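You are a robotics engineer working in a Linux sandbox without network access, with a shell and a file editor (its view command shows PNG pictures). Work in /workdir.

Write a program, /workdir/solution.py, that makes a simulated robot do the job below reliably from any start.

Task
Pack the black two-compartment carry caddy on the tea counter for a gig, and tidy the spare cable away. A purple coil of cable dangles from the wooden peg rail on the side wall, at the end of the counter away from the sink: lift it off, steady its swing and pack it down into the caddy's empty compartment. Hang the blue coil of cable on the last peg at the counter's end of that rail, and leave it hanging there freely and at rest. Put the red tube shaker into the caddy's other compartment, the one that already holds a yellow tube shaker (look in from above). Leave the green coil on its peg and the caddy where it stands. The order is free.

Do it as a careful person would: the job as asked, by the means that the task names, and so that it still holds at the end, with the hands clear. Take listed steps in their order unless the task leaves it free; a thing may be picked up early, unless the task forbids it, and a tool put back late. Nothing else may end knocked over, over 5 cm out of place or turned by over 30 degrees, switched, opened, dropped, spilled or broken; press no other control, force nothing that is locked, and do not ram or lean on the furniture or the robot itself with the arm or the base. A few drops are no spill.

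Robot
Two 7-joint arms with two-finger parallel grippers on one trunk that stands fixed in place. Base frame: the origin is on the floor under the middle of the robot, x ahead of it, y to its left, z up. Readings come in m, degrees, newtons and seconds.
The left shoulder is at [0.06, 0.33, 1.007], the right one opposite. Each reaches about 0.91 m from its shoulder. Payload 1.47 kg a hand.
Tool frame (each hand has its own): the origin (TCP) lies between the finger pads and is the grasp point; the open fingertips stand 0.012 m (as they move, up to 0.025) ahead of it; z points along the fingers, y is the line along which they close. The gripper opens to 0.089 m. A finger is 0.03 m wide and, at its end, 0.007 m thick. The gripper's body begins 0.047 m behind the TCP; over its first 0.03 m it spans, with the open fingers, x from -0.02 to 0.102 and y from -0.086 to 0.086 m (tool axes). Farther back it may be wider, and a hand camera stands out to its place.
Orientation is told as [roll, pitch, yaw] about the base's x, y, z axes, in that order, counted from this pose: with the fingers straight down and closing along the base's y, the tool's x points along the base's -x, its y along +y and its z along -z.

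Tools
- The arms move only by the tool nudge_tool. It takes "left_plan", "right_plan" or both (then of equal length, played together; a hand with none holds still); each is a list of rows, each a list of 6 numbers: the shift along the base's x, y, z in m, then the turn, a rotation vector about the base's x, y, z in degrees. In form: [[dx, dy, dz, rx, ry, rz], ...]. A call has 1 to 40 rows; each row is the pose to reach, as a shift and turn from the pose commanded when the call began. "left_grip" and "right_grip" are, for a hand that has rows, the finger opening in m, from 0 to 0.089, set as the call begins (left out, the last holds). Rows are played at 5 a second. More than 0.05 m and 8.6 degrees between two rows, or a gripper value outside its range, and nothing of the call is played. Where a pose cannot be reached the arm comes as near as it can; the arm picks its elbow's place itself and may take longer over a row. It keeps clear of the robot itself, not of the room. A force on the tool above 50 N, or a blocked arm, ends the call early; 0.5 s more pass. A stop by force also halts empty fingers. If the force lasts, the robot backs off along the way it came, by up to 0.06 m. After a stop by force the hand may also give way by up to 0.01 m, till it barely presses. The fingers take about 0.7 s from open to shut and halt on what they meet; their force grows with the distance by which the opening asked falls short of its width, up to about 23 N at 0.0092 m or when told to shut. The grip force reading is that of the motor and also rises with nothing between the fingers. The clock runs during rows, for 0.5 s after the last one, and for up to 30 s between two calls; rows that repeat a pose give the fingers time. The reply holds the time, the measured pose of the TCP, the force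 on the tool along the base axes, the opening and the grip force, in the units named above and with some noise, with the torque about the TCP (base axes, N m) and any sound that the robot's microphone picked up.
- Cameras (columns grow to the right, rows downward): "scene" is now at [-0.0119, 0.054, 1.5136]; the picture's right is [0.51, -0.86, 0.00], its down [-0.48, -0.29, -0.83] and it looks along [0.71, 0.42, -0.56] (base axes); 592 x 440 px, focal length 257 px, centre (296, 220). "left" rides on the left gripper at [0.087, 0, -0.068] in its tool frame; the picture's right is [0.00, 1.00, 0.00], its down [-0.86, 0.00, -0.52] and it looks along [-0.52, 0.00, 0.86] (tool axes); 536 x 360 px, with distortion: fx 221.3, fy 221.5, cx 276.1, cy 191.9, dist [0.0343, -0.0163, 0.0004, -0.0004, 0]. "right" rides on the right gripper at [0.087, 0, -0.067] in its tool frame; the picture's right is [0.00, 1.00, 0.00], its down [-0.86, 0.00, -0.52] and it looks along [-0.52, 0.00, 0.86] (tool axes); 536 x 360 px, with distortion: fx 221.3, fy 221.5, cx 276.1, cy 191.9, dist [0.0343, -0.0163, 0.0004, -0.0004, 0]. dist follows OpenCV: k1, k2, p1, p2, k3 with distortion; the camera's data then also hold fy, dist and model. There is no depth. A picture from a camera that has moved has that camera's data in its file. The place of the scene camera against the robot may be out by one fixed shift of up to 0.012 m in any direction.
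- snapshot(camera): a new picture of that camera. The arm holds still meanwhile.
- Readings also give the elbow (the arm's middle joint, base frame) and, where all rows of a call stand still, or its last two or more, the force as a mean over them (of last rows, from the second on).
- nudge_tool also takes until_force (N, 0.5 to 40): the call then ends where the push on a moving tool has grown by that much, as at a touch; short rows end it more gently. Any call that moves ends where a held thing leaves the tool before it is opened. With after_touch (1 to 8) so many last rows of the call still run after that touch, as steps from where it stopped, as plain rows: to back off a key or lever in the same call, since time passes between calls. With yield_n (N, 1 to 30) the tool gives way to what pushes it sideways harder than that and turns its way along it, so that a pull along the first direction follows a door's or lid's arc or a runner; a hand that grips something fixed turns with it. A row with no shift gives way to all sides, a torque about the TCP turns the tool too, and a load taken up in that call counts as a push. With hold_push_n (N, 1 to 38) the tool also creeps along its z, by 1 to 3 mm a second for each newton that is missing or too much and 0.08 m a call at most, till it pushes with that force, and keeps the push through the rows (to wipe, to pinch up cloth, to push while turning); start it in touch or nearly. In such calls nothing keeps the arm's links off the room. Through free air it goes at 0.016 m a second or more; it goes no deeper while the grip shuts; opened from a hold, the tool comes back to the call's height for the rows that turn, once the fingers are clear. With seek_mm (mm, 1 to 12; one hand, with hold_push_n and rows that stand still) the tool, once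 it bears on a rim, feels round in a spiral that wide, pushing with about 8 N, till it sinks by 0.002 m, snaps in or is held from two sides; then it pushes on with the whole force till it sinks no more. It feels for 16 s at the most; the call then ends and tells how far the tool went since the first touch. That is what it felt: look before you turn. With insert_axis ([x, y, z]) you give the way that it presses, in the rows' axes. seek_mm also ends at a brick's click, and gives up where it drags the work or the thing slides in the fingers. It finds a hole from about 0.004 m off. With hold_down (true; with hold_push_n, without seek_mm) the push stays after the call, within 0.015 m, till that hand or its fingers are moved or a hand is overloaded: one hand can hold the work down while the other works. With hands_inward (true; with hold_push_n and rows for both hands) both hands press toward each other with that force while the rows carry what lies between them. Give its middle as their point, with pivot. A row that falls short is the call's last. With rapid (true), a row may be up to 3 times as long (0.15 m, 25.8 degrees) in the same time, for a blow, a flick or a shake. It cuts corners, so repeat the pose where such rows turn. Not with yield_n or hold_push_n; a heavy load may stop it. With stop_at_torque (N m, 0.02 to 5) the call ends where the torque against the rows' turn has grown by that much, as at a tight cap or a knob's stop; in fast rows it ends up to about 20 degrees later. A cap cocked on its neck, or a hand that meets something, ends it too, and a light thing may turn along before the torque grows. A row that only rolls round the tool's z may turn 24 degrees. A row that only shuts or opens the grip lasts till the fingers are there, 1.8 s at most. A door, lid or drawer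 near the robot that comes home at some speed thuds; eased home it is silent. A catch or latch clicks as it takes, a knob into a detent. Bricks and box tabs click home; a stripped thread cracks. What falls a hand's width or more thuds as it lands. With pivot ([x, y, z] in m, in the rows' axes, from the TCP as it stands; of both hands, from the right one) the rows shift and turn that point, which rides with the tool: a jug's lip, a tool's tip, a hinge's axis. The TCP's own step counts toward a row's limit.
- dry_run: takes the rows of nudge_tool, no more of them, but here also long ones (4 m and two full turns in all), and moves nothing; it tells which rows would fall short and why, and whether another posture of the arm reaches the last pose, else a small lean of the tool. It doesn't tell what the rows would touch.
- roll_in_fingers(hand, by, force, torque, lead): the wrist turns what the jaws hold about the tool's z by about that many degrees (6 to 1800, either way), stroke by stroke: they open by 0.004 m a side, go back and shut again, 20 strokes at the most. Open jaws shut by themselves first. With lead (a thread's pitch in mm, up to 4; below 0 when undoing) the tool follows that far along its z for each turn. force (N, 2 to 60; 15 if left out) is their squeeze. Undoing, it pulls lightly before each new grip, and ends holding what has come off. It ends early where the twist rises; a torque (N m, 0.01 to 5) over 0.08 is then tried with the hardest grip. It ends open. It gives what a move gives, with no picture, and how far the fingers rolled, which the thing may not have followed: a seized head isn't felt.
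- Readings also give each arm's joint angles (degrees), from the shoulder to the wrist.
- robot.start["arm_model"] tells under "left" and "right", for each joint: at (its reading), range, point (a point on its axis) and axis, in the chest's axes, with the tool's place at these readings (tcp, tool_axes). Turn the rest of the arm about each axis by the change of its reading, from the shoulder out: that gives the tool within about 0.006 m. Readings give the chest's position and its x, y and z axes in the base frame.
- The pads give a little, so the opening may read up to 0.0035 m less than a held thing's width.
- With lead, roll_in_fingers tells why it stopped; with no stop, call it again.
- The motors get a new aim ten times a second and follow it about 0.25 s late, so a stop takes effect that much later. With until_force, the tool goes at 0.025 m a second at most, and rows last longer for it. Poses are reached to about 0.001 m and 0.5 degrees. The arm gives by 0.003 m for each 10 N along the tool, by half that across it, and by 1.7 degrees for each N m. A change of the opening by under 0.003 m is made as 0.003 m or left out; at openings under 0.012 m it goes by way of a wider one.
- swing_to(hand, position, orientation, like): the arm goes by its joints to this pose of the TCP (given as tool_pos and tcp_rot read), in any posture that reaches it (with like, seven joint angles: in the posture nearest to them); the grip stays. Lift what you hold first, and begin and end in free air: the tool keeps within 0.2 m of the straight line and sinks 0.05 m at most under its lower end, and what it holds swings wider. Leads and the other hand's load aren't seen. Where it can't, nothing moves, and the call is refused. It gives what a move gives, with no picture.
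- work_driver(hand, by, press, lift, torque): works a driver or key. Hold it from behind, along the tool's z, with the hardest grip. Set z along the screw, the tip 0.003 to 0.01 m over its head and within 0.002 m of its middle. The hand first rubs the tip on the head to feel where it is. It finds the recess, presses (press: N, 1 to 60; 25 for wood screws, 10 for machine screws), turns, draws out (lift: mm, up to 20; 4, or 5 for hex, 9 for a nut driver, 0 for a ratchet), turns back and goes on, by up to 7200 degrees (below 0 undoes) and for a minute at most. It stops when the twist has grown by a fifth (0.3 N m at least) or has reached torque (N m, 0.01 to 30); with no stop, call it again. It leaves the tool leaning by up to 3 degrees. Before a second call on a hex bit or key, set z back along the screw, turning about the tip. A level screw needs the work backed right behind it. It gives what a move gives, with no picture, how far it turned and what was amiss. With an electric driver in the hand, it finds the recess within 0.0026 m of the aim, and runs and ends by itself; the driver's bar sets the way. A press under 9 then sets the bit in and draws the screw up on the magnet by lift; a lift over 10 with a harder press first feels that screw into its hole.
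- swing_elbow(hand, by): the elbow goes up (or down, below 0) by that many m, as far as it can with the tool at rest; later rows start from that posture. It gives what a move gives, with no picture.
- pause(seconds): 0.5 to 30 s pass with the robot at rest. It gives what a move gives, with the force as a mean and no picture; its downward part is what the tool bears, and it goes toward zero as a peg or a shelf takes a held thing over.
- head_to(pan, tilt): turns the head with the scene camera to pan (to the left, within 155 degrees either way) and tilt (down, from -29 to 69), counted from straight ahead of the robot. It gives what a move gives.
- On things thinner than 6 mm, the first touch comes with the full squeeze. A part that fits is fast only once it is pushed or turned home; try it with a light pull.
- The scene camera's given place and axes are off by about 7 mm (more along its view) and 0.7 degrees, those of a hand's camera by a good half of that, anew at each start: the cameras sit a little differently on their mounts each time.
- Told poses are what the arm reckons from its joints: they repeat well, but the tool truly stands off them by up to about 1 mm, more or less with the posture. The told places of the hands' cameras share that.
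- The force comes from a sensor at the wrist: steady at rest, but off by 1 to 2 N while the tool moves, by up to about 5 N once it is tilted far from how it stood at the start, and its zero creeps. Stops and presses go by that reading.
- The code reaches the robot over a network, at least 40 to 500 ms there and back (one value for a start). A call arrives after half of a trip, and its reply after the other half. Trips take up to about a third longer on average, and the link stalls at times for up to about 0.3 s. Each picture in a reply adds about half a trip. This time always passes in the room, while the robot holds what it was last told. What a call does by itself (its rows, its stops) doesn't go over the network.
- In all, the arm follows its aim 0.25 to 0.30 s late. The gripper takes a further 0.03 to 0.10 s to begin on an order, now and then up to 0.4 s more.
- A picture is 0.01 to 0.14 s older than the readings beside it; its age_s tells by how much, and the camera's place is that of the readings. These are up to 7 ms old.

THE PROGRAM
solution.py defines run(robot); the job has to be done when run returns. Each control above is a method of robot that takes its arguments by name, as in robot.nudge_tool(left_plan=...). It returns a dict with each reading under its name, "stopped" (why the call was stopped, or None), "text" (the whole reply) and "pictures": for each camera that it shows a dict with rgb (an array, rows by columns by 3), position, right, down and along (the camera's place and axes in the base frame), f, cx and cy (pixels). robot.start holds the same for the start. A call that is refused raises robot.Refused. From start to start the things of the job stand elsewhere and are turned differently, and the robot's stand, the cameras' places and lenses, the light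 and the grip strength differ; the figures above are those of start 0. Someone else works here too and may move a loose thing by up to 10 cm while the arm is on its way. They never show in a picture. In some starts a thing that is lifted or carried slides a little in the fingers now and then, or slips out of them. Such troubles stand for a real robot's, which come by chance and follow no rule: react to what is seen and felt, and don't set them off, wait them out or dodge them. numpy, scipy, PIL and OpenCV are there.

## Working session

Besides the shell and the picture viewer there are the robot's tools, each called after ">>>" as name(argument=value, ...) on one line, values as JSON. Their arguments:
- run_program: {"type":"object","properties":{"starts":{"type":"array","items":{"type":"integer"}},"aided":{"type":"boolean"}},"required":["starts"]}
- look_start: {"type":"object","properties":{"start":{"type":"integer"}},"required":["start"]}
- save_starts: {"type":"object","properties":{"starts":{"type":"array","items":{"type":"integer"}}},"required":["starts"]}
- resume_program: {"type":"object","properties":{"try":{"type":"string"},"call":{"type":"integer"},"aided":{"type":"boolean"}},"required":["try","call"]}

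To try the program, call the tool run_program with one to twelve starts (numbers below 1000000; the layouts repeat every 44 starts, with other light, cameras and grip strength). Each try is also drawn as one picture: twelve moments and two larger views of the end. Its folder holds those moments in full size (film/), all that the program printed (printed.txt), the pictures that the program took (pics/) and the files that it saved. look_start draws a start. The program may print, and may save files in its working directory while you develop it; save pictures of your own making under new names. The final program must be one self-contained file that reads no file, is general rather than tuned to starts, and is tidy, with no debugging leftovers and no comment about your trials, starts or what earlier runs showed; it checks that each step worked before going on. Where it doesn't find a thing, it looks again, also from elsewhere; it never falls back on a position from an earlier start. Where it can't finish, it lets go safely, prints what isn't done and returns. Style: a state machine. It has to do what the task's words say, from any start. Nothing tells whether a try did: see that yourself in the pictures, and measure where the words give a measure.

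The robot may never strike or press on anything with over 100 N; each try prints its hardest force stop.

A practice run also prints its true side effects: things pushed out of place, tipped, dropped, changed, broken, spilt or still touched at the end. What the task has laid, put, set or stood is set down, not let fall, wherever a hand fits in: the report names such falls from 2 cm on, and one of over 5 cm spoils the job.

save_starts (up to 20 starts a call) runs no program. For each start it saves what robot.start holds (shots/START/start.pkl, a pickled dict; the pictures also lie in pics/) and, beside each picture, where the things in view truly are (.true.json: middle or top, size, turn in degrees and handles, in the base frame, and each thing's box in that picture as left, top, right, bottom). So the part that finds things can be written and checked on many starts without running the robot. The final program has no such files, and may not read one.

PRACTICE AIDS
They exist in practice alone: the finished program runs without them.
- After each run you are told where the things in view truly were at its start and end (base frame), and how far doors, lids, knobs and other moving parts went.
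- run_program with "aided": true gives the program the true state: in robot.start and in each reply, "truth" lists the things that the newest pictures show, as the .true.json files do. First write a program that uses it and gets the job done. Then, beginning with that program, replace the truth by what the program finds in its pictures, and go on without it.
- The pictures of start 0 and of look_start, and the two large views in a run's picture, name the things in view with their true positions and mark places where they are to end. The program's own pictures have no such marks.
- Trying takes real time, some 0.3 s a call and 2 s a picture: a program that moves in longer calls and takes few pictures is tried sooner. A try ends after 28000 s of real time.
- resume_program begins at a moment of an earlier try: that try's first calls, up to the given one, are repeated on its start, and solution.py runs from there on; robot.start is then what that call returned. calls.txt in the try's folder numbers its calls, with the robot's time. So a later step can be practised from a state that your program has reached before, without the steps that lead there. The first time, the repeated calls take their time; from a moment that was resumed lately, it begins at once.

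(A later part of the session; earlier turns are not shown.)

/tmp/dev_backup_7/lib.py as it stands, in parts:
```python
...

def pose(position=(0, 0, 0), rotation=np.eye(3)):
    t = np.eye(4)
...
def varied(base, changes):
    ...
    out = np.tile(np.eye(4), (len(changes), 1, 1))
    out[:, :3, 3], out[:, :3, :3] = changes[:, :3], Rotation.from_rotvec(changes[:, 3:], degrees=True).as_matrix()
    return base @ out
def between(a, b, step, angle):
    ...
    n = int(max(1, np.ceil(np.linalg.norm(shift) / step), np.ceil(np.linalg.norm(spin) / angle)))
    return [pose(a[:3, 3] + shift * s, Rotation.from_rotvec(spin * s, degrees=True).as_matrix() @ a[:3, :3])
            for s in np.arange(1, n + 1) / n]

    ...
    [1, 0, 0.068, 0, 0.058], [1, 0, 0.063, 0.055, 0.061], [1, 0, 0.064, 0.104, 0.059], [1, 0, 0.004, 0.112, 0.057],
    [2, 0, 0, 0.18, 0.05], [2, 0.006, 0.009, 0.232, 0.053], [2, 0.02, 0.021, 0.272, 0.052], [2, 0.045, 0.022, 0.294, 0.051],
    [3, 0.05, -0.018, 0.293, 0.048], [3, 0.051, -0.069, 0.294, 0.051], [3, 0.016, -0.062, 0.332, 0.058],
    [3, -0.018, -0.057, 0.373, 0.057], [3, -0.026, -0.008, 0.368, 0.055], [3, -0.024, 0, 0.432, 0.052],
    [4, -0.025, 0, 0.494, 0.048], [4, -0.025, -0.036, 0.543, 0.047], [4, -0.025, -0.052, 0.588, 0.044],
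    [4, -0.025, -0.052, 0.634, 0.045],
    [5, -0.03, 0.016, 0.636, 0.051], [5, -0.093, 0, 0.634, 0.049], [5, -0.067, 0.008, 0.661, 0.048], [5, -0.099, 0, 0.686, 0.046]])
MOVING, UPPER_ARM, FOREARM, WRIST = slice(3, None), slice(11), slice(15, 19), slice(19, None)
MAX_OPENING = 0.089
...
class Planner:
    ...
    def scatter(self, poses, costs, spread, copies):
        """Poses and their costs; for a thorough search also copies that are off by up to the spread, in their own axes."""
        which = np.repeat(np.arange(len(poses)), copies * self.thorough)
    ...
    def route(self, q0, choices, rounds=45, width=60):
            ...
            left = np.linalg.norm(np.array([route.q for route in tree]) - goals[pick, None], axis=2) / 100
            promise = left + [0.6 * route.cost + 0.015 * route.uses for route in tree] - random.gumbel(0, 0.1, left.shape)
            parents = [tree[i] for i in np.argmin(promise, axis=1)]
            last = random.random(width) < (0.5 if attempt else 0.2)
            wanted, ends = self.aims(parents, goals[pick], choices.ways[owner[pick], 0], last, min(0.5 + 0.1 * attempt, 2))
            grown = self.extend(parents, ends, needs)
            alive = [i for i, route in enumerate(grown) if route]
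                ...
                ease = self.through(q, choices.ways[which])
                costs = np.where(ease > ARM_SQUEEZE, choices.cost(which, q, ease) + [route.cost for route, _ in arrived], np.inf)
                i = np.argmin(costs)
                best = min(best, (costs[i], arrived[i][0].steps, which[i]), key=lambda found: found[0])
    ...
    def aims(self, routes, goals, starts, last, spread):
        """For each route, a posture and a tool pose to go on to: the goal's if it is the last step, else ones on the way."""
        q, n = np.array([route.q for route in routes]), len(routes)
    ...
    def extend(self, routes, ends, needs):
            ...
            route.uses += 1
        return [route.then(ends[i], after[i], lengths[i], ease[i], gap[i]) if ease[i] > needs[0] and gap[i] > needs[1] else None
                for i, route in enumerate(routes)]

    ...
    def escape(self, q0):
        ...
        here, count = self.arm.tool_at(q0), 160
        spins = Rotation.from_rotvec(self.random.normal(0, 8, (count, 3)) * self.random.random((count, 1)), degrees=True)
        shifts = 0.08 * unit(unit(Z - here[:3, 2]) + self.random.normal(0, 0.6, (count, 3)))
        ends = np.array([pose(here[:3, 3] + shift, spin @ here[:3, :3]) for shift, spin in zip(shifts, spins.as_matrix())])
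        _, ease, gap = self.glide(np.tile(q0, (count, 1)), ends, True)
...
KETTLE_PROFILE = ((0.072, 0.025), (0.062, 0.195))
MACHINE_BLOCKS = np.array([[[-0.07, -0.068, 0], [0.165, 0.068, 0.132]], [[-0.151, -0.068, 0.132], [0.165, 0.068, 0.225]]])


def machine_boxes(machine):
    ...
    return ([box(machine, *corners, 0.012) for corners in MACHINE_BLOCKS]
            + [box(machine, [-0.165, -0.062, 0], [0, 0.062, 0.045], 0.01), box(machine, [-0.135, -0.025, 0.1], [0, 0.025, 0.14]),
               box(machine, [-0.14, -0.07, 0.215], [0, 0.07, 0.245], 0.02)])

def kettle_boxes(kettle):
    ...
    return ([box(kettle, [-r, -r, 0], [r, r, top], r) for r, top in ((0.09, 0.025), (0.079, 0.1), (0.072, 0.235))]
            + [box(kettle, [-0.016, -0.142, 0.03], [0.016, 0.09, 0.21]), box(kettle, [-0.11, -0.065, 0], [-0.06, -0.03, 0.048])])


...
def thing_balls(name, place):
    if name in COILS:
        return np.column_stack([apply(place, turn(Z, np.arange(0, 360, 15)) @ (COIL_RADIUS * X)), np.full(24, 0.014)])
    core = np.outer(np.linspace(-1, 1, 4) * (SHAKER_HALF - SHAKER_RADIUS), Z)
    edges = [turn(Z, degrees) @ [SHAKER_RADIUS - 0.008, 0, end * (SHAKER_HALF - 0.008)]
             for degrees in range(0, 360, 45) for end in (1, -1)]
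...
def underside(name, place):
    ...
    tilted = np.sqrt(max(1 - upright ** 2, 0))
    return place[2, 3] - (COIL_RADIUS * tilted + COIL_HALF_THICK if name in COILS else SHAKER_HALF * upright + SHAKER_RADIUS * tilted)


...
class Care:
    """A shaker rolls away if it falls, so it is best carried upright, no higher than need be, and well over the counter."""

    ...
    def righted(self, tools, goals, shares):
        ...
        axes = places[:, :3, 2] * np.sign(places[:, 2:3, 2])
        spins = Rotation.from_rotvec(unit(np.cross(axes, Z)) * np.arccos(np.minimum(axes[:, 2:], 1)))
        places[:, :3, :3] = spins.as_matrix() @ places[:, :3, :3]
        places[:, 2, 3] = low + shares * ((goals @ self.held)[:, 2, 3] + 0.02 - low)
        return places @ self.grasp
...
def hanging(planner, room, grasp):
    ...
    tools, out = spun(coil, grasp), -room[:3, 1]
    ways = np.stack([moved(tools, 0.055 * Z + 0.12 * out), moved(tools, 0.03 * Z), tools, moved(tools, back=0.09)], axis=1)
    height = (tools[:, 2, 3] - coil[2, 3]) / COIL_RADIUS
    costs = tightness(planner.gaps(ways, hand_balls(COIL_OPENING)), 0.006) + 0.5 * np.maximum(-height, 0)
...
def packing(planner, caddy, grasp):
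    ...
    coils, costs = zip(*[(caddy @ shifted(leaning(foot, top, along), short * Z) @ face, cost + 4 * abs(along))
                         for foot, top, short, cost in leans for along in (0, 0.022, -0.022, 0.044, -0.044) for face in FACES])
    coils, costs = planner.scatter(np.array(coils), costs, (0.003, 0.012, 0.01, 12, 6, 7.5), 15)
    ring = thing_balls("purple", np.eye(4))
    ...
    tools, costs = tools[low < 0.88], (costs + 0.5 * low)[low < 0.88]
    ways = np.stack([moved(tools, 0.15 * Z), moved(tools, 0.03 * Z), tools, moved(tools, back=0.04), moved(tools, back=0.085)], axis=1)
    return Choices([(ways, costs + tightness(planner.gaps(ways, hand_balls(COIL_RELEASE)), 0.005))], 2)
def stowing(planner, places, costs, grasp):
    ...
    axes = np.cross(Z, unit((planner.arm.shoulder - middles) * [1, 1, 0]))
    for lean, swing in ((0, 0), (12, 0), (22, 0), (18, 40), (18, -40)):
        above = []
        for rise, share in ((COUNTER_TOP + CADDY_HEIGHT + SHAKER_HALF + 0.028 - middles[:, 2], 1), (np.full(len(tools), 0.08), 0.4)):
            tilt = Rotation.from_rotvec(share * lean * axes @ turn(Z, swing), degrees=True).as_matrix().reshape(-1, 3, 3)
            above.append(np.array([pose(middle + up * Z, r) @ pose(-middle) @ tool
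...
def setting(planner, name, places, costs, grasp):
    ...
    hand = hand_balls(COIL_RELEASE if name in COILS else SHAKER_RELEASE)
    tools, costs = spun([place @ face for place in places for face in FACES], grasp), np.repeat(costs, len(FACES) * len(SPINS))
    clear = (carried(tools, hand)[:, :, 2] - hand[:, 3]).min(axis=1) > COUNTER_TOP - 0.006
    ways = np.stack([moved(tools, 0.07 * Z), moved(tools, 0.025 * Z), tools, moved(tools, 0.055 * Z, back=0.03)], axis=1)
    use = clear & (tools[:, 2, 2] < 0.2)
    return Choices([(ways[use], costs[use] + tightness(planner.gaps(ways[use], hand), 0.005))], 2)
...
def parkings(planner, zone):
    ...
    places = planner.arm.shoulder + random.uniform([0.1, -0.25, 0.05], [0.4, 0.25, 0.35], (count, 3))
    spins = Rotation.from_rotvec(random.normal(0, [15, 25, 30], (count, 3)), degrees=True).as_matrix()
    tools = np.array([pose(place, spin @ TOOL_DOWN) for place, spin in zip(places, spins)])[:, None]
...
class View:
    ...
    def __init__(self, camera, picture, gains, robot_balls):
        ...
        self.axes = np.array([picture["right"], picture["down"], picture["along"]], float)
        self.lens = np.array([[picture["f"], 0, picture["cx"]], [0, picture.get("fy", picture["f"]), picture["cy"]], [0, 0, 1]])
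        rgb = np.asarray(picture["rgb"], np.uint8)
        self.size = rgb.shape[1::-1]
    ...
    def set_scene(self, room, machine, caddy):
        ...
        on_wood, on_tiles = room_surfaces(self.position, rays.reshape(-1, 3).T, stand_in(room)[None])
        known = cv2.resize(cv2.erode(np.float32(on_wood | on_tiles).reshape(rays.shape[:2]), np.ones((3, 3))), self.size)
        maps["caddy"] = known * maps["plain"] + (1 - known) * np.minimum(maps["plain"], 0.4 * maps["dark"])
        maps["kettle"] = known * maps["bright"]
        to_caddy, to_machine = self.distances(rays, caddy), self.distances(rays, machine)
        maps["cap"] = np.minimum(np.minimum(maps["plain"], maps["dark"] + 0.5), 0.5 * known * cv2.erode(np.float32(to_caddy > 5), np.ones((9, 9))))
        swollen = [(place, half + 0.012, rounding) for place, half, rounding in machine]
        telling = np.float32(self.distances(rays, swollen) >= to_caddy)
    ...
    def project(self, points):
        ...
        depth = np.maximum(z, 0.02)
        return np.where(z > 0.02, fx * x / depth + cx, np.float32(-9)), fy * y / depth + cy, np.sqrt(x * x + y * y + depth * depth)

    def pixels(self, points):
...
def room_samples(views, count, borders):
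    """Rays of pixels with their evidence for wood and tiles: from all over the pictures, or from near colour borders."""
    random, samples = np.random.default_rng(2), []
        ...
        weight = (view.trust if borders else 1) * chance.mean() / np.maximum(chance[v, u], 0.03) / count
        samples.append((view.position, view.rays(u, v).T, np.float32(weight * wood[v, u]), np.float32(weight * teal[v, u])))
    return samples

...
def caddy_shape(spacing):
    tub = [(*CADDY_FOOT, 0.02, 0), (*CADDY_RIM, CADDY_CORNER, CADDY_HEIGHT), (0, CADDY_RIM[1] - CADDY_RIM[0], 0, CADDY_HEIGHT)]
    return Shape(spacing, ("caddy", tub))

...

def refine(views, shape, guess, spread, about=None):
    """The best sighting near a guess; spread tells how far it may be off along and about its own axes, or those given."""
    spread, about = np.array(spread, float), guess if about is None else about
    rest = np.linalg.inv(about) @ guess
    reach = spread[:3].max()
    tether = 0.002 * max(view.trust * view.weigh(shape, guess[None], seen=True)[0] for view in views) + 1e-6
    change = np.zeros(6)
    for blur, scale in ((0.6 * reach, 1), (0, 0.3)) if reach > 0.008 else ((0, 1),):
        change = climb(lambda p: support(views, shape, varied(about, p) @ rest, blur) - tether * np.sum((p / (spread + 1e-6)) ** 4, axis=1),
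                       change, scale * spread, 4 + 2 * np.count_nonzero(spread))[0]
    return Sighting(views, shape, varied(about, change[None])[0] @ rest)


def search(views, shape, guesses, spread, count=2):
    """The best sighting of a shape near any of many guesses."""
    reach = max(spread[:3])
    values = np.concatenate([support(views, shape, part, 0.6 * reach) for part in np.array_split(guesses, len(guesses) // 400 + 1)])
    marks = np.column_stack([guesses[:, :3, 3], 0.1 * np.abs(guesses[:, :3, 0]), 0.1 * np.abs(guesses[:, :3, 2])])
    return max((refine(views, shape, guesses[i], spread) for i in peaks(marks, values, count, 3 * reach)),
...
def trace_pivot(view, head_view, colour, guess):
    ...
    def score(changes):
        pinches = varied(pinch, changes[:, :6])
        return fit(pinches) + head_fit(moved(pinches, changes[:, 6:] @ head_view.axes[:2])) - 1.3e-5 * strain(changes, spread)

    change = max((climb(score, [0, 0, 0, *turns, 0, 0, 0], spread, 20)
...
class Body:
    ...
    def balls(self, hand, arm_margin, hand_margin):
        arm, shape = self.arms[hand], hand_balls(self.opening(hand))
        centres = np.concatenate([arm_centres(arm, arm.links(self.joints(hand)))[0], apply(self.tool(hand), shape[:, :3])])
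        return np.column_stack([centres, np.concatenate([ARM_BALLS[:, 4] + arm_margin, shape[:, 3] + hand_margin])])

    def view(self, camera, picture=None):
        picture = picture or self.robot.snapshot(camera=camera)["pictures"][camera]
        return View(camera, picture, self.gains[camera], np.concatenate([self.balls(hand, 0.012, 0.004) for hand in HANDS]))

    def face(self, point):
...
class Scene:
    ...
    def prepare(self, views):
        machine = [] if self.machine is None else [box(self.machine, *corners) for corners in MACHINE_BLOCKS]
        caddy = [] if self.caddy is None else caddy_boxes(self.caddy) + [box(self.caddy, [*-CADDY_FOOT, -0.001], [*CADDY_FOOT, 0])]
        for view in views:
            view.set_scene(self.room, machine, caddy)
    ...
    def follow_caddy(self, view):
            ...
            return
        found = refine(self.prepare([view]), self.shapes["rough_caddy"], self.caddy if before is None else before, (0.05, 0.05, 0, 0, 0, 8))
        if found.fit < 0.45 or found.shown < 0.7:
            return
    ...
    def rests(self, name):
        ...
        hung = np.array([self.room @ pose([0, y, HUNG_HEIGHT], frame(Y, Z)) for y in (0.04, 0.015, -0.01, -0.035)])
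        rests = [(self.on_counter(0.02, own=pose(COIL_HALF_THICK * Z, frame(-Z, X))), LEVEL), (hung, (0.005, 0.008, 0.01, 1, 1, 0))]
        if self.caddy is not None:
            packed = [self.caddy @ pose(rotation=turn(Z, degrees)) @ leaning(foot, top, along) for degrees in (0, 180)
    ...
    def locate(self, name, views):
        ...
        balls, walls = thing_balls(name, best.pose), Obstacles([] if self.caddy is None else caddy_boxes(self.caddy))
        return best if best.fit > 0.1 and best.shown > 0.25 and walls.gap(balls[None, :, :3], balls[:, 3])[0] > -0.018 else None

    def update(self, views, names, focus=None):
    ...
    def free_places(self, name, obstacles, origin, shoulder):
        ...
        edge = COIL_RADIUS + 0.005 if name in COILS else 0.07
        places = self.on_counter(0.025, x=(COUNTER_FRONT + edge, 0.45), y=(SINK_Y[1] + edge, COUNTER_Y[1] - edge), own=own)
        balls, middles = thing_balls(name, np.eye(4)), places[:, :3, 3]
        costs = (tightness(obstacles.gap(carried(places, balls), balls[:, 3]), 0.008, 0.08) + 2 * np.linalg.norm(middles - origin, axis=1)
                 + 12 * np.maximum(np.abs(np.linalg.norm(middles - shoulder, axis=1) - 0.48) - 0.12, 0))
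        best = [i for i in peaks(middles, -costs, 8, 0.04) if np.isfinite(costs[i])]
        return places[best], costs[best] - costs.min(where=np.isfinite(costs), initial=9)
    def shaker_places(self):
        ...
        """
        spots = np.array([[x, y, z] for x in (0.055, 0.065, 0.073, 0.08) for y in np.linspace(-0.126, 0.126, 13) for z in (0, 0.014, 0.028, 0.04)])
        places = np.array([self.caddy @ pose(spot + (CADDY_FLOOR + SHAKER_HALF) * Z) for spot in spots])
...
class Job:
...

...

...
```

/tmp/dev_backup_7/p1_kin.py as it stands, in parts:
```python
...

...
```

```bash
cd /workdir/dev; grep -n "\binv\b\|\bnorm\b" p*.py | grep -v "np.linalg" | head; sed -i 's/np\.linalg\.norm(/norm(/g; s/np\.linalg\.inv(/inv(/g' p1_kin.py p2_plan.py p3_world.py p4_see.py p5_body.py p6_scene.py p7_job.py
sed -i '/print("   /d' p6_scene.py p7_job.py
python - <<'E'
def edit(f,*pairs):
    p=open(f).read()
    for a,b in pairs:
        assert p.count(a)==1,(f,a,p.count(a)); p=p.replace(a,b)
    open(f,'w').write(p)
edit('p1_kin.py',('''from functools import partial

import cv2
import numpy as np
from scipy import ndimage, optimize
''','''"""Packs the carry caddy on the tea counter, and hangs the spare cable on the peg rail.

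The purple coil goes from its peg into the caddy's empty compartment, the blue coil onto the peg that is then free,
and the red shaker to the yellow one. The room and the things in it are found by fitting their shapes to the colours
in the pictures; each move is played through on a model of the arm before it is asked for. The class Job at the end
is the state machine.
"""

from functools import partial

import cv2
import numpy as np
from numpy.linalg import inv, norm
'''))
E
awk 'length>120 {print FILENAME":"FNR": "$0}' p1_kin.py p2_plan.py p3_world.py p4_see.py p5_body.py p6_scene.py p7_job.py | sed 's/^p\(.\)_[a-z]*.py/\1/' | cut -c1-60; grep -n "np.linalg" p*.py
```

```text
2:9:     [2, 0, 0, 0.18, 0.05], [2, 0.006, 0.009, 0.232, 0.0
2:14:     [5, -0.03, 0.016, 0.636, 0.051], [5, -0.093, 0, 0.
2:173:         """Poses and their costs; for a thorough sear
2:306:             promise = left + [0.6 * route.cost + 0.01
2:309:             wanted, ends = self.aims(parents, goals[p
2:321:                 costs = np.where(ease > ARM_SQUEEZE, 
2:329:         """For each route, a posture and a tool pose 
2:352:         return [route.then(ends[i], after[i], lengths
2:370:         spins = Rotation.from_rotvec(self.random.norm
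2:372:         ends = np.array([pose(here[:3, 3] + shift, sp
3:29: MACHINE_BLOCKS = np.array([[[-0.07, -0.068, 0], [0.165
3:35:             + [box(machine, [-0.165, -0.062, 0], [0, 0
3:42:             + [box(kettle, [-0.016, -0.142, 0.03], [0.
3:101:     return place[2, 3] - (COIL_RADIUS * tilted + COIL
3:151:     """A shaker rolls away if it falls, so it is best
3:219:     ways = np.stack([moved(tools, 0.055 * Z + 0.12 * 
3:233:                          for foot, top, short, cost i
3:240:     ways = np.stack([moved(tools, 0.15 * Z), moved(to
3:261:         for rise, share in ((COUNTER_TOP + CADDY_HEIG
3:262:             tilt = Rotation.from_rotvec(share * lean 
3:275:     tools, costs = spun([place @ face for place in pl
3:277:     ways = np.stack([moved(tools, 0.07 * Z), moved(to
4:65:         self.lens = np.array([[picture["f"], 0, pictur
4:102:         known = cv2.resize(cv2.erode(np.float32(on_wo
4:106:         maps["cap"] = np.minimum(np.minimum(maps["pla
4:155:         return np.where(z > 0.02, fx * x / depth + cx
4:226:     """Rays of pixels with their evidence for wood an
4:236:         samples.append((view.position, view.rays(u, v
4:300:     tub = [(*CADDY_FOOT, 0.02, 0), (*CADDY_RIM, CADDY
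4:330:     """The best sighting near a guess; spread tells h
4:337:         change = climb(lambda p: support(views, shape
4:345:     values = np.concatenate([support(views, shape, pa
4:390:         return fit(pinches) + head_fit(moved(pinches,
5:52:         centres = np.concatenate([arm_centres(arm, arm
5:57:         return View(camera, picture, self.gains[camera
6:27:         caddy = [] if self.caddy is None else caddy_bo
6:69:         found = refine(self.prepare([view]), self.shap
6:86:         rests = [(self.on_counter(0.02, own=pose(COIL_
6:100:         return best if best.fit > 0.1 and best.shown 
6:161:         places = self.on_counter(0.025, x=(COUNTER_FR
6:163:         costs = (tightness(obstacles.gap(carried(plac
6:173:         spots = np.array([[x, y, z] for x in (0.055, 
7:35:         self.aside = None           # the hand for whi
7:68:         return Planner(self.body.arms[hand], self.obst
7:81:             self.way_in, self.way_out = self.body.trav
7:91:                 self.body.travel(other, parkings(Plann
7:129:             grasps = [(coil_grasp(tilt, flip, lead), 
7:185:         """A hand and a grasp; and, if the thing had 
7:213:         """Takes the open hand out; a coil whose weig
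7:227:         """The pose in the tool's frame, near the exp
7:358:         """Brings the fingers round the thing, shuts 
7:372:         if self.name in COILS and not self.scene.hang
7:396:         if self.has_slid() and self.name == "red" and
7:459:         way = np.array([body.tool(hand)] + [shifted(t
p1_kin.py:198:            q += np.clip(np.degrees(jt @ np.linalg.solve(j @ jt + 1e-4 * np.eye(6), error[..., None]))[..., 0], -12, 12)
p2_plan.py:226:            free = np.linalg.svd(self.arm.jacobian(links))[2][:, -1]
```

```bash
cd /workdir/dev; cat > /tmp/ed.py <<'E'
def edit(f,*pairs):
    p=open(f).read()
    for a,b in pairs:
        assert p.count(a)==1,(f,a,p.count(a)); p=p.replace(a,b)
    open(f,'w').write(p)
E
python - <<'E'
import sys; sys.path.insert(0,'/tmp')
from ed import edit
edit('p1_kin.py',("from numpy.linalg import inv, norm","from numpy.linalg import inv, norm, solve, svd"),("np.linalg.solve(","solve("))
edit('p2_plan.py',("np.linalg.svd(","svd("),
('''    [2, 0, 0, 0.18, 0.05], [2, 0.006, 0.009, 0.232, 0.053], [2, 0.02, 0.021, 0.272, 0.052], [2, 0.045, 0.022, 0.294, 0.051],
''','''    [2, 0, 0, 0.18, 0.05], [2, 0.006, 0.009, 0.232, 0.053], [2, 0.02, 0.021, 0.272, 0.052],
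    [2, 0.045, 0.022, 0.294, 0.051],
'''),
('''[5, -0.067, 0.008, 0.661, 0.048], [5, -0.099, 0, 0.686, 0.046]])''','''[5, -0.067, 0.008, 0.661, 0.048],
    [5, -0.099, 0, 0.686, 0.046]])'''),
("Poses and their costs; for a thorough search also copies that are off by up to the spread, in their own axes.","Poses and their costs; for a thorough search also copies that are off by up to the spread."),
('''            promise = left + [0.6 * route.cost + 0.015 * route.uses for route in tree] - random.gumbel(0, 0.1, left.shape)
            parents = [tree[i] for i in np.argmin(promise, axis=1)]
            last = random.random(width) < (0.5 if attempt else 0.2)
            wanted, ends = self.aims(parents, goals[pick], choices.ways[owner[pick], 0], last, min(0.5 + 0.1 * attempt, 2))
''','''            promise = left + [0.6 * route.cost + 0.015 * route.uses for route in tree]
            parents = [tree[i] for i in np.argmin(promise - random.gumbel(0, 0.1, left.shape), axis=1)]
            last, spread = random.random(width) < (0.5 if attempt else 0.2), min(0.5 + 0.1 * attempt, 2)
            wanted, ends = self.aims(parents, goals[pick], choices.ways[owner[pick], 0], last, spread)
'''),
('''                costs = np.where(ease > ARM_SQUEEZE, choices.cost(which, q, ease) + [route.cost for route, _ in arrived], np.inf)
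''','''                costs = choices.cost(which, q, ease) + [route.cost for route, _ in arrived]
                costs[ease <= ARM_SQUEEZE] = np.inf
'''),
("For each route, a posture and a tool pose to go on to: the goal's if it is the last step, else ones on the way.","For each route, a posture and a tool pose to go on to: the goal's for a last step, else ones on the way."),
('''        return [route.then(ends[i], after[i], lengths[i], ease[i], gap[i]) if ease[i] > needs[0] and gap[i] > needs[1] else None
''','''        clear = (ease > needs[0]) & (gap > needs[1])
        return [route.then(ends[i], after[i], lengths[i], ease[i], gap[i]) if clear[i] else None
'''),
('''        spins = Rotation.from_rotvec(self.random.normal(0, 8, (count, 3)) * self.random.random((count, 1)), degrees=True)
''','''        spins = rotations(self.random.normal(0, 8, (count, 3)) * self.random.random((count, 1)))
'''),
("zip(shifts, spins.as_matrix())","zip(shifts, spins)"))
edit('p1_kin.py',('''def pose(position''','''def rotations(vectors):
    """Rotation matrix (or a stack of them) of a rotation vector in degrees."""
    return Rotation.from_rotvec(vectors, degrees=True).as_matrix()


def pose(position'''),
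("Rotation.from_rotvec(changes[:, 3:], degrees=True).as_matrix()","rotations(changes[:, 3:])"),
('''    return [pose(a[:3, 3] + shift * s, Rotation.from_rotvec(spin * s, degrees=True).as_matrix() @ a[:3, :3])
            for s in np.arange(1, n + 1) / n]''','''    return [pose(a[:3, 3] + shift * s, rotations(spin * s) @ a[:3, :3]) for s in np.arange(1, n + 1) / n]'''))
edit('p3_world.py',
('''MACHINE_BLOCKS = np.array([[[-0.07, -0.068, 0], [0.165, 0.068, 0.132]], [[-0.151, -0.068, 0.132], [0.165, 0.068, 0.225]]])''',
'''MACHINE_BLOCKS = np.array([[[-0.07, -0.068, 0], [0.165, 0.068, 0.132]],
                           [[-0.151, -0.068, 0.132], [0.165, 0.068, 0.225]]])'''),
('''[0, 0.062, 0.045], 0.01), box(machine''','''[0, 0.062, 0.045], 0.01),
               box(machine'''),
('''[0.016, 0.09, 0.21]), box(kettle''','''[0.016, 0.09, 0.21]),
               box(kettle'''),
('''    return place[2, 3] - (COIL_RADIUS * tilted + COIL_HALF_THICK if name in COILS else SHAKER_HALF * upright + SHAKER_RADIUS * tilted)
''','''    if name in COILS:
        return place[2, 3] - COIL_RADIUS * tilted - COIL_HALF_THICK
    return place[2, 3] - SHAKER_RADIUS * tilted - SHAKER_HALF * upright
'''),
("A shaker rolls away if it falls, so it is best carried upright, no higher than need be, and well over the counter.","A shaker rolls away if it falls, so it is best carried upright, no higher than need be, and over the counter."),
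('''moved(tools, 0.03 * Z), tools, moved(tools, back=0.09)], axis=1)''','''moved(tools, 0.03 * Z), tools,
                     moved(tools, back=0.09)], axis=1)'''),
('''                         for foot, top, short, cost in leans for along in (0, 0.022, -0.022, 0.044, -0.044) for face in FACES])''',
'''                         for foot, top, short, cost in leans
                         for along in (0, 0.022, -0.022, 0.044, -0.044) for face in FACES])'''),
('''moved(tools, 0.03 * Z), tools, moved(tools, back=0.04), moved(tools, back=0.085)], axis=1)''','''moved(tools, 0.03 * Z), tools,
                     moved(tools, back=0.04), moved(tools, back=0.085)], axis=1)'''),
('''    for lean, swing in ((0, 0), (12, 0)''','''    over_the_rim = COUNTER_TOP + CADDY_HEIGHT + SHAKER_HALF + 0.028 - middles[:, 2]
    for lean, swing in ((0, 0), (12, 0)'''),
("((COUNTER_TOP + CADDY_HEIGHT + SHAKER_HALF + 0.028 - middles[:, 2], 1),","((over_the_rim, 1),"),
("Rotation.from_rotvec(share * lean * axes @ turn(Z, swing), degrees=True).as_matrix().reshape(-1, 3, 3)","rotations(share * lean * axes @ turn(Z, swing))"),
('''    tools, costs = spun([place @ face for place in places for face in FACES], grasp), np.repeat(costs, len(FACES) * len(SPINS))
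''','''    tools = spun([place @ face for place in places for face in FACES], grasp)
    costs = np.repeat(costs, len(FACES) * len(SPINS))
'''),
('''moved(tools, 0.025 * Z), tools, moved(tools, 0.055 * Z, back=0.03)], axis=1)''','''moved(tools, 0.025 * Z), tools,
                     moved(tools, 0.055 * Z, back=0.03)], axis=1)'''),
("Rotation.from_rotvec(random.normal(0, [15, 25, 30], (count, 3)), degrees=True).as_matrix()","rotations(random.normal(0, [15, 25, 30], (count, 3)))"),
('''        spins = Rotation.from_rotvec(unit(np.cross(axes, Z)) * np.arccos(np.minimum(axes[:, 2:], 1)))
        places[:, :3, :3] = spins.as_matrix() @ places[:, :3, :3]
''','''        tilts = np.degrees(np.arccos(np.minimum(axes[:, 2:], 1)))
        places[:, :3, :3] = rotations(tilts * unit(np.cross(axes, Z))) @ places[:, :3, :3]
'''))
edit('p4_see.py',
('''        self.lens = np.array([[picture["f"], 0, picture["cx"]], [0, picture.get("fy", picture["f"]), picture["cy"]], [0, 0, 1]])
''','''        fx, fy = picture["f"], picture.get("fy", picture["f"])
        self.lens = np.array([[fx, 0, picture["cx"]], [0, fy, picture["cy"]], [0, 0, 1]])
'''),
('''        known = cv2.resize(cv2.erode(np.float32(on_wood | on_tiles).reshape(rays.shape[:2]), np.ones((3, 3))), self.size)
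''','''        coloured = np.float32(on_wood | on_tiles).reshape(rays.shape[:2])
        known = cv2.resize(cv2.erode(coloured, np.ones((3, 3))), self.size)
'''),
('''        maps["cap"] = np.minimum(np.minimum(maps["plain"], maps["dark"] + 0.5), 0.5 * known * cv2.erode(np.float32(to_caddy > 5), np.ones((9, 9))))
''','''        beside_caddy = cv2.erode(np.float32(to_caddy > 5), np.ones((9, 9)))
        maps["cap"] = np.minimum(np.minimum(maps["plain"], maps["dark"] + 0.5), 0.5 * known * beside_caddy)
'''),
('''        return np.where(z > 0.02, fx * x / depth + cx, np.float32(-9)), fy * y / depth + cy, np.sqrt(x * x + y * y + depth * depth)
''','''        columns = np.where(z > 0.02, fx * x / depth + cx, np.float32(-9))
        return columns, fy * y / depth + cy, np.sqrt(x * x + y * y + depth * depth)
'''),
("Rays of pixels with their evidence for wood and tiles: from all over the pictures, or from near colour borders.","Rays of pixels with their evidence for wood and tiles: from all over, or from near colour borders."),
('''        samples.append((view.position, view.rays(u, v).T, np.float32(weight * wood[v, u]), np.float32(weight * teal[v, u])))
''','''        samples.append((view.position, view.rays(u, v).T, *np.float32([weight * wood[v, u], weight * teal[v, u]])))
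'''),
('''(*CADDY_RIM, CADDY_CORNER, CADDY_HEIGHT), (0,''','''(*CADDY_RIM, CADDY_CORNER, CADDY_HEIGHT),
           (0,'''),
("The best sighting near a guess; spread tells how far it may be off along and about its own axes, or those given.","The best sighting near a guess; spread tells how far it may be off along and about its own axes."),
("def refine(views, shape, guess, spread, about=None):","def refine(views, shape, guess, spread):"),
('''    spread, about = np.array(spread, float), guess if about is None else about
    rest = inv(about) @ guess
    reach = spread[:3].max()
''','''    spread = np.array(spread, float)
    reach = spread[:3].max()
'''),
('''    change = np.zeros(6)
    for blur, scale in ((0.6 * reach, 1), (0, 0.3)) if reach > 0.008 else ((0, 1),):
        change = climb(lambda p: support(views, shape, varied(about, p) @ rest, blur) - tether * np.sum((p / (spread + 1e-6)) ** 4, axis=1),
                       change, scale * spread, 4 + 2 * np.count_nonzero(spread))[0]
    return Sighting(views, shape, varied(about, change[None])[0] @ rest)
''','''
    def score(blur, changes):
        stray = np.sum((changes / (spread + 1e-6)) ** 4, axis=1)
        return support(views, shape, varied(guess, changes), blur) - tether * stray

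    change = np.zeros(6)
    for blur, scale in ((0.6 * reach, 1), (0, 0.3)) if reach > 0.008 else ((0, 1),):
        change = climb(partial(score, blur), change, scale * spread, 4 + 2 * np.count_nonzero(spread))[0]
    return Sighting(views, shape, varied(guess, change[None])[0])
'''),
('''    reach = max(spread[:3])
    values = np.concatenate([support(views, shape, part, 0.6 * reach) for part in np.array_split(guesses, len(guesses) // 400 + 1)])
''','''    reach, parts = max(spread[:3]), np.array_split(guesses, len(guesses) // 400 + 1)
    values = np.concatenate([support(views, shape, part, 0.6 * reach) for part in parts])
'''),
('''        return fit(pinches) + head_fit(moved(pinches, changes[:, 6:] @ head_view.axes[:2])) - 1.3e-5 * strain(changes, spread)
''','''        by_head = moved(pinches, changes[:, 6:] @ head_view.axes[:2])
        return fit(pinches) + head_fit(by_head) - 1.3e-5 * strain(changes, spread)
'''))
edit('p5_body.py',
('''        centres = np.concatenate([arm_centres(arm, arm.links(self.joints(hand)))[0], apply(self.tool(hand), shape[:, :3])])
        return np.column_stack([centres, np.concatenate([ARM_BALLS[:, 4] + arm_margin, shape[:, 3] + hand_margin])])
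''','''        centres = arm_centres(arm, arm.links(self.joints(hand)))[0], apply(self.tool(hand), shape[:, :3])
        radii = ARM_BALLS[:, 4] + arm_margin, shape[:, 3] + hand_margin
        return np.column_stack([np.concatenate(centres), np.concatenate(radii)])
'''),
('''        return View(camera, picture, self.gains[camera], np.concatenate([self.balls(hand, 0.012, 0.004) for hand in HANDS]))
''','''        arms = np.concatenate([self.balls(hand, 0.012, 0.004) for hand in HANDS])
        return View(camera, picture, self.gains[camera], arms)
'''))
edit('p6_scene.py',
('''        caddy = [] if self.caddy is None else caddy_boxes(self.caddy) + [box(self.caddy, [*-CADDY_FOOT, -0.001], [*CADDY_FOOT, 0])]
''','''        caddy = []
        if self.caddy is not None:
            caddy = caddy_boxes(self.caddy) + [box(self.caddy, [*-CADDY_FOOT, -0.001], [*CADDY_FOOT, 0])]
'''),
('''        found = refine(self.prepare([view]), self.shapes["rough_caddy"], self.caddy if before is None else before, (0.05, 0.05, 0, 0, 0, 8))
''','''        guess = self.caddy if before is None else before
        found = refine(self.prepare([view]), self.shapes["rough_caddy"], guess, (0.05, 0.05, 0, 0, 0, 8))
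'''),
('''frame(-Z, X))), LEVEL), (hung,''','''frame(-Z, X))), LEVEL),
                 (hung,'''),
('''        return best if best.fit > 0.1 and best.shown > 0.25 and walls.gap(balls[None, :, :3], balls[:, 3])[0] > -0.018 else None
''','''        possible = walls.gap(balls[None, :, :3], balls[:, 3])[0] > -0.018
        return best if best.fit > 0.1 and best.shown > 0.25 and possible else None
'''),
("x=(COUNTER_FRONT + edge, 0.45), y=(SINK_Y[1] + edge, COUNTER_Y[1] - edge), own=own)","(COUNTER_FRONT + edge, 0.45), (SINK_Y[1] + edge, COUNTER_Y[1] - edge), own=own)"),
(''', 0.008, 0.08) + 2 * norm(middles - origin, axis=1)
''',''', 0.008, 0.08)
                 + 2 * norm(middles - origin, axis=1)
'''),
('''for y in np.linspace(-0.126, 0.126, 13) for z in''','''for y in np.linspace(-0.126, 0.126, 13)
                          for z in'''))
edit('p7_job.py',
("# the hand for which the thing is set down within easy reach; None: it goes to its goal","# the hand for which the thing is set down in easy reach; None: it goes to its goal"),
('''        return Planner(self.body.arms[hand], self.obstacles(hand, without, counter, True), hand_balls(COIL_OPENING), self.effort > 0)
''','''        obstacles = self.obstacles(hand, without, counter, parked=True)
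        return Planner(self.body.arms[hand], obstacles, hand_balls(COIL_OPENING), self.effort > 0)
'''),
('''            self.way_in, self.way_out = self.body.travel(self.hand, choices, self.obstacles(self.hand, without), load, care)
''','''            obstacles = self.obstacles(self.hand, without)
            self.way_in, self.way_out = self.body.travel(self.hand, choices, obstacles, load, care)
'''),
('''            try:
                self.body.travel(other, parkings(Planner(self.body.arms[other], obstacles, ()), self.work_zone()), obstacles)
''','''            choices = parkings(Planner(self.body.arms[other], obstacles, ()), self.work_zone())
            try:
                self.body.travel(other, choices, obstacles)
'''),
('''0.003 * abs(tilt)) for tilt in range(-45, 46, 15)''','''0.003 * abs(tilt))
                      for tilt in range(-45, 46, 15)'''),
("A hand and a grasp; and, if the thing had better be brought nearer first, the hand that is to take it from there.","A hand and a grasp; and, if the thing had better be brought nearer first, the hand to take it from there."),
("Takes the open hand out; a coil whose weight comes along on a finger is stood down again before it goes on.","Takes the open hand out; a coil whose weight comes along on a finger is first stood down again."),
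("The pose in the tool's frame, near the expected one, in which the hand's view shows the held thing; or None.","The held thing's pose in the tool's frame, near the expected one, as the hand's view shows it; or None."),
("Brings the fingers round the thing, shuts them and lifts it clear; a poor pinch is tried anew further along.","Brings the fingers round the thing, shuts them and lifts it clear; a poor pinch is tried anew elsewhere."),
('''        if self.name in COILS and not self.scene.hangs(self.name) and self.pinches < 3 and body.opening(hand) > COIL_SEATED:
''','''        lying_coil = self.name in COILS and not self.scene.hangs(self.name)
        if lying_coil and body.opening(hand) > COIL_SEATED and self.pinches < 3:
'''),
('''        if self.has_slid() and self.name == "red" and not self.setbacks and (np.abs(self.grasp[:3, 3]) > SHAKER_HELD).any():
''','''        slid = self.has_slid()
        if slid and self.name == "red" and not self.setbacks and (np.abs(self.grasp[:3, 3]) > SHAKER_HELD).any():
'''),
('''        way = np.array([body.tool(hand)] + [shifted(target, offset * 0.5 ** i) for i, target in enumerate(self.way_out)])
''','''        way = np.array([body.tool(hand)] + [shifted(out, offset * 0.5 ** i) for i, out in enumerate(self.way_out)])
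'''))
E
sh build.sh; awk 'length>120 {print FILENAME":"FNR": "$0}' lib.py; grep -n "refine(" lib.py | cut -c1-140; grep -n "print(" lib.py; grep -n "between(" lib.py; python -c "import lib"
```

```text
1245:def refine(views, shape, guess, spread):
1266:    return max((refine(views, shape, guesses[i], spread) for i in peaks(marks, values, count, 3 * reach)),
1512:            found = refine(views, self.shapes["caddy"], found.pose, spread)
1532:        found = refine(self.prepare([view]), self.shapes["rough_caddy"], guess, (0.05, 0.05, 0, 0, 0, 8))
1693:                print(f"{state.__name__} ({self.name}): {trouble}")
1741:                print(f"parking the {other} arm: {trouble}")
1916:            print("the counter and the peg rail weren't found")
1955:        print(f"the {self.name} thing wasn't found")
1981:        print(f"no arm reaches the {self.name} thing with a grasp that is of use")
2163:            print(f"letting go: {trouble}")
2169:        print("not done: " + "; ".join(missing) if missing else "done")
73:def between(a, b, step, angle):
1422:            halfway = between(self.tool(hand), target, norm(shift) / 1.5 + 1e-6, norm(spin) / 1.5 + 1e-6)[0]
```

```bash
cd /workdir/dev; python - <<'E'
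import sys; sys.path.insert(0,'/tmp')
from ed import edit
src='''def between(a, b, step, angle):
    """Poses on the straight way from a (left out) to b."""
    shift, spin = difference(a, b)
    n = int(max(1, np.ceil(norm(shift) / step), np.ceil(norm(spin) / angle)))
    return [pose(a[:3, 3] + shift * s, rotations(spin * s) @ a[:3, :3]) for s in np.arange(1, n + 1) / n]


'''
edit('p1_kin.py',(src,''))
open('dl.py','a').write('\n'+src)
edit('p5_body.py',('''        shift, spin = difference(self.tool(hand), target)
''','''        here = self.tool(hand)
        shift, spin = difference(here, target)
'''),("between(self.tool(hand), target, norm(shift) / 1.5 + 1e-6, norm(spin) / 1.5 + 1e-6)[0]","pose(here[:3, 3] + shift / 2, rotations(spin / 2) @ here[:3, :3])"))
E
sh build.sh
cat >> ../solution.py <<'E'

# practice only: the belief about a thing is put off, as if someone had moved it while the arm was on its way
_plan = Job.plan
def _false_plan(self):
    done = self.__dict__.setdefault('fooled', set()); sc = self.scene
    if self.name != 'purple' and self.name not in done:
        done.add(self.name); rng = np.random.default_rng(int(1e4 * abs(sc.room[0, 3])) + len(done))
        ob = self.obstacles('left', self.name, False)
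        for k in range(200):
            d = turn(Z, rng.uniform(0, 360)) @ X * rng.uniform(0.06, 0.1); T = shifted(sc.things[self.name], d); b = thing_balls(self.name, T)
            x = (inv(sc.room) @ T)[0, 3]
            if ob.gap(b[None, :, :3], b[:, 3])[0] > 0.015 and 0.16 < x < 0.42:
                sc.things[self.name] = T; print('fooled', self.name, np.round(d, 2)); break
    return _plan(self)
Job.plan = _false_plan
E
python -c "
import sys; sys.path.insert(0,'..'); import solution"
```

```text
(no output)
```

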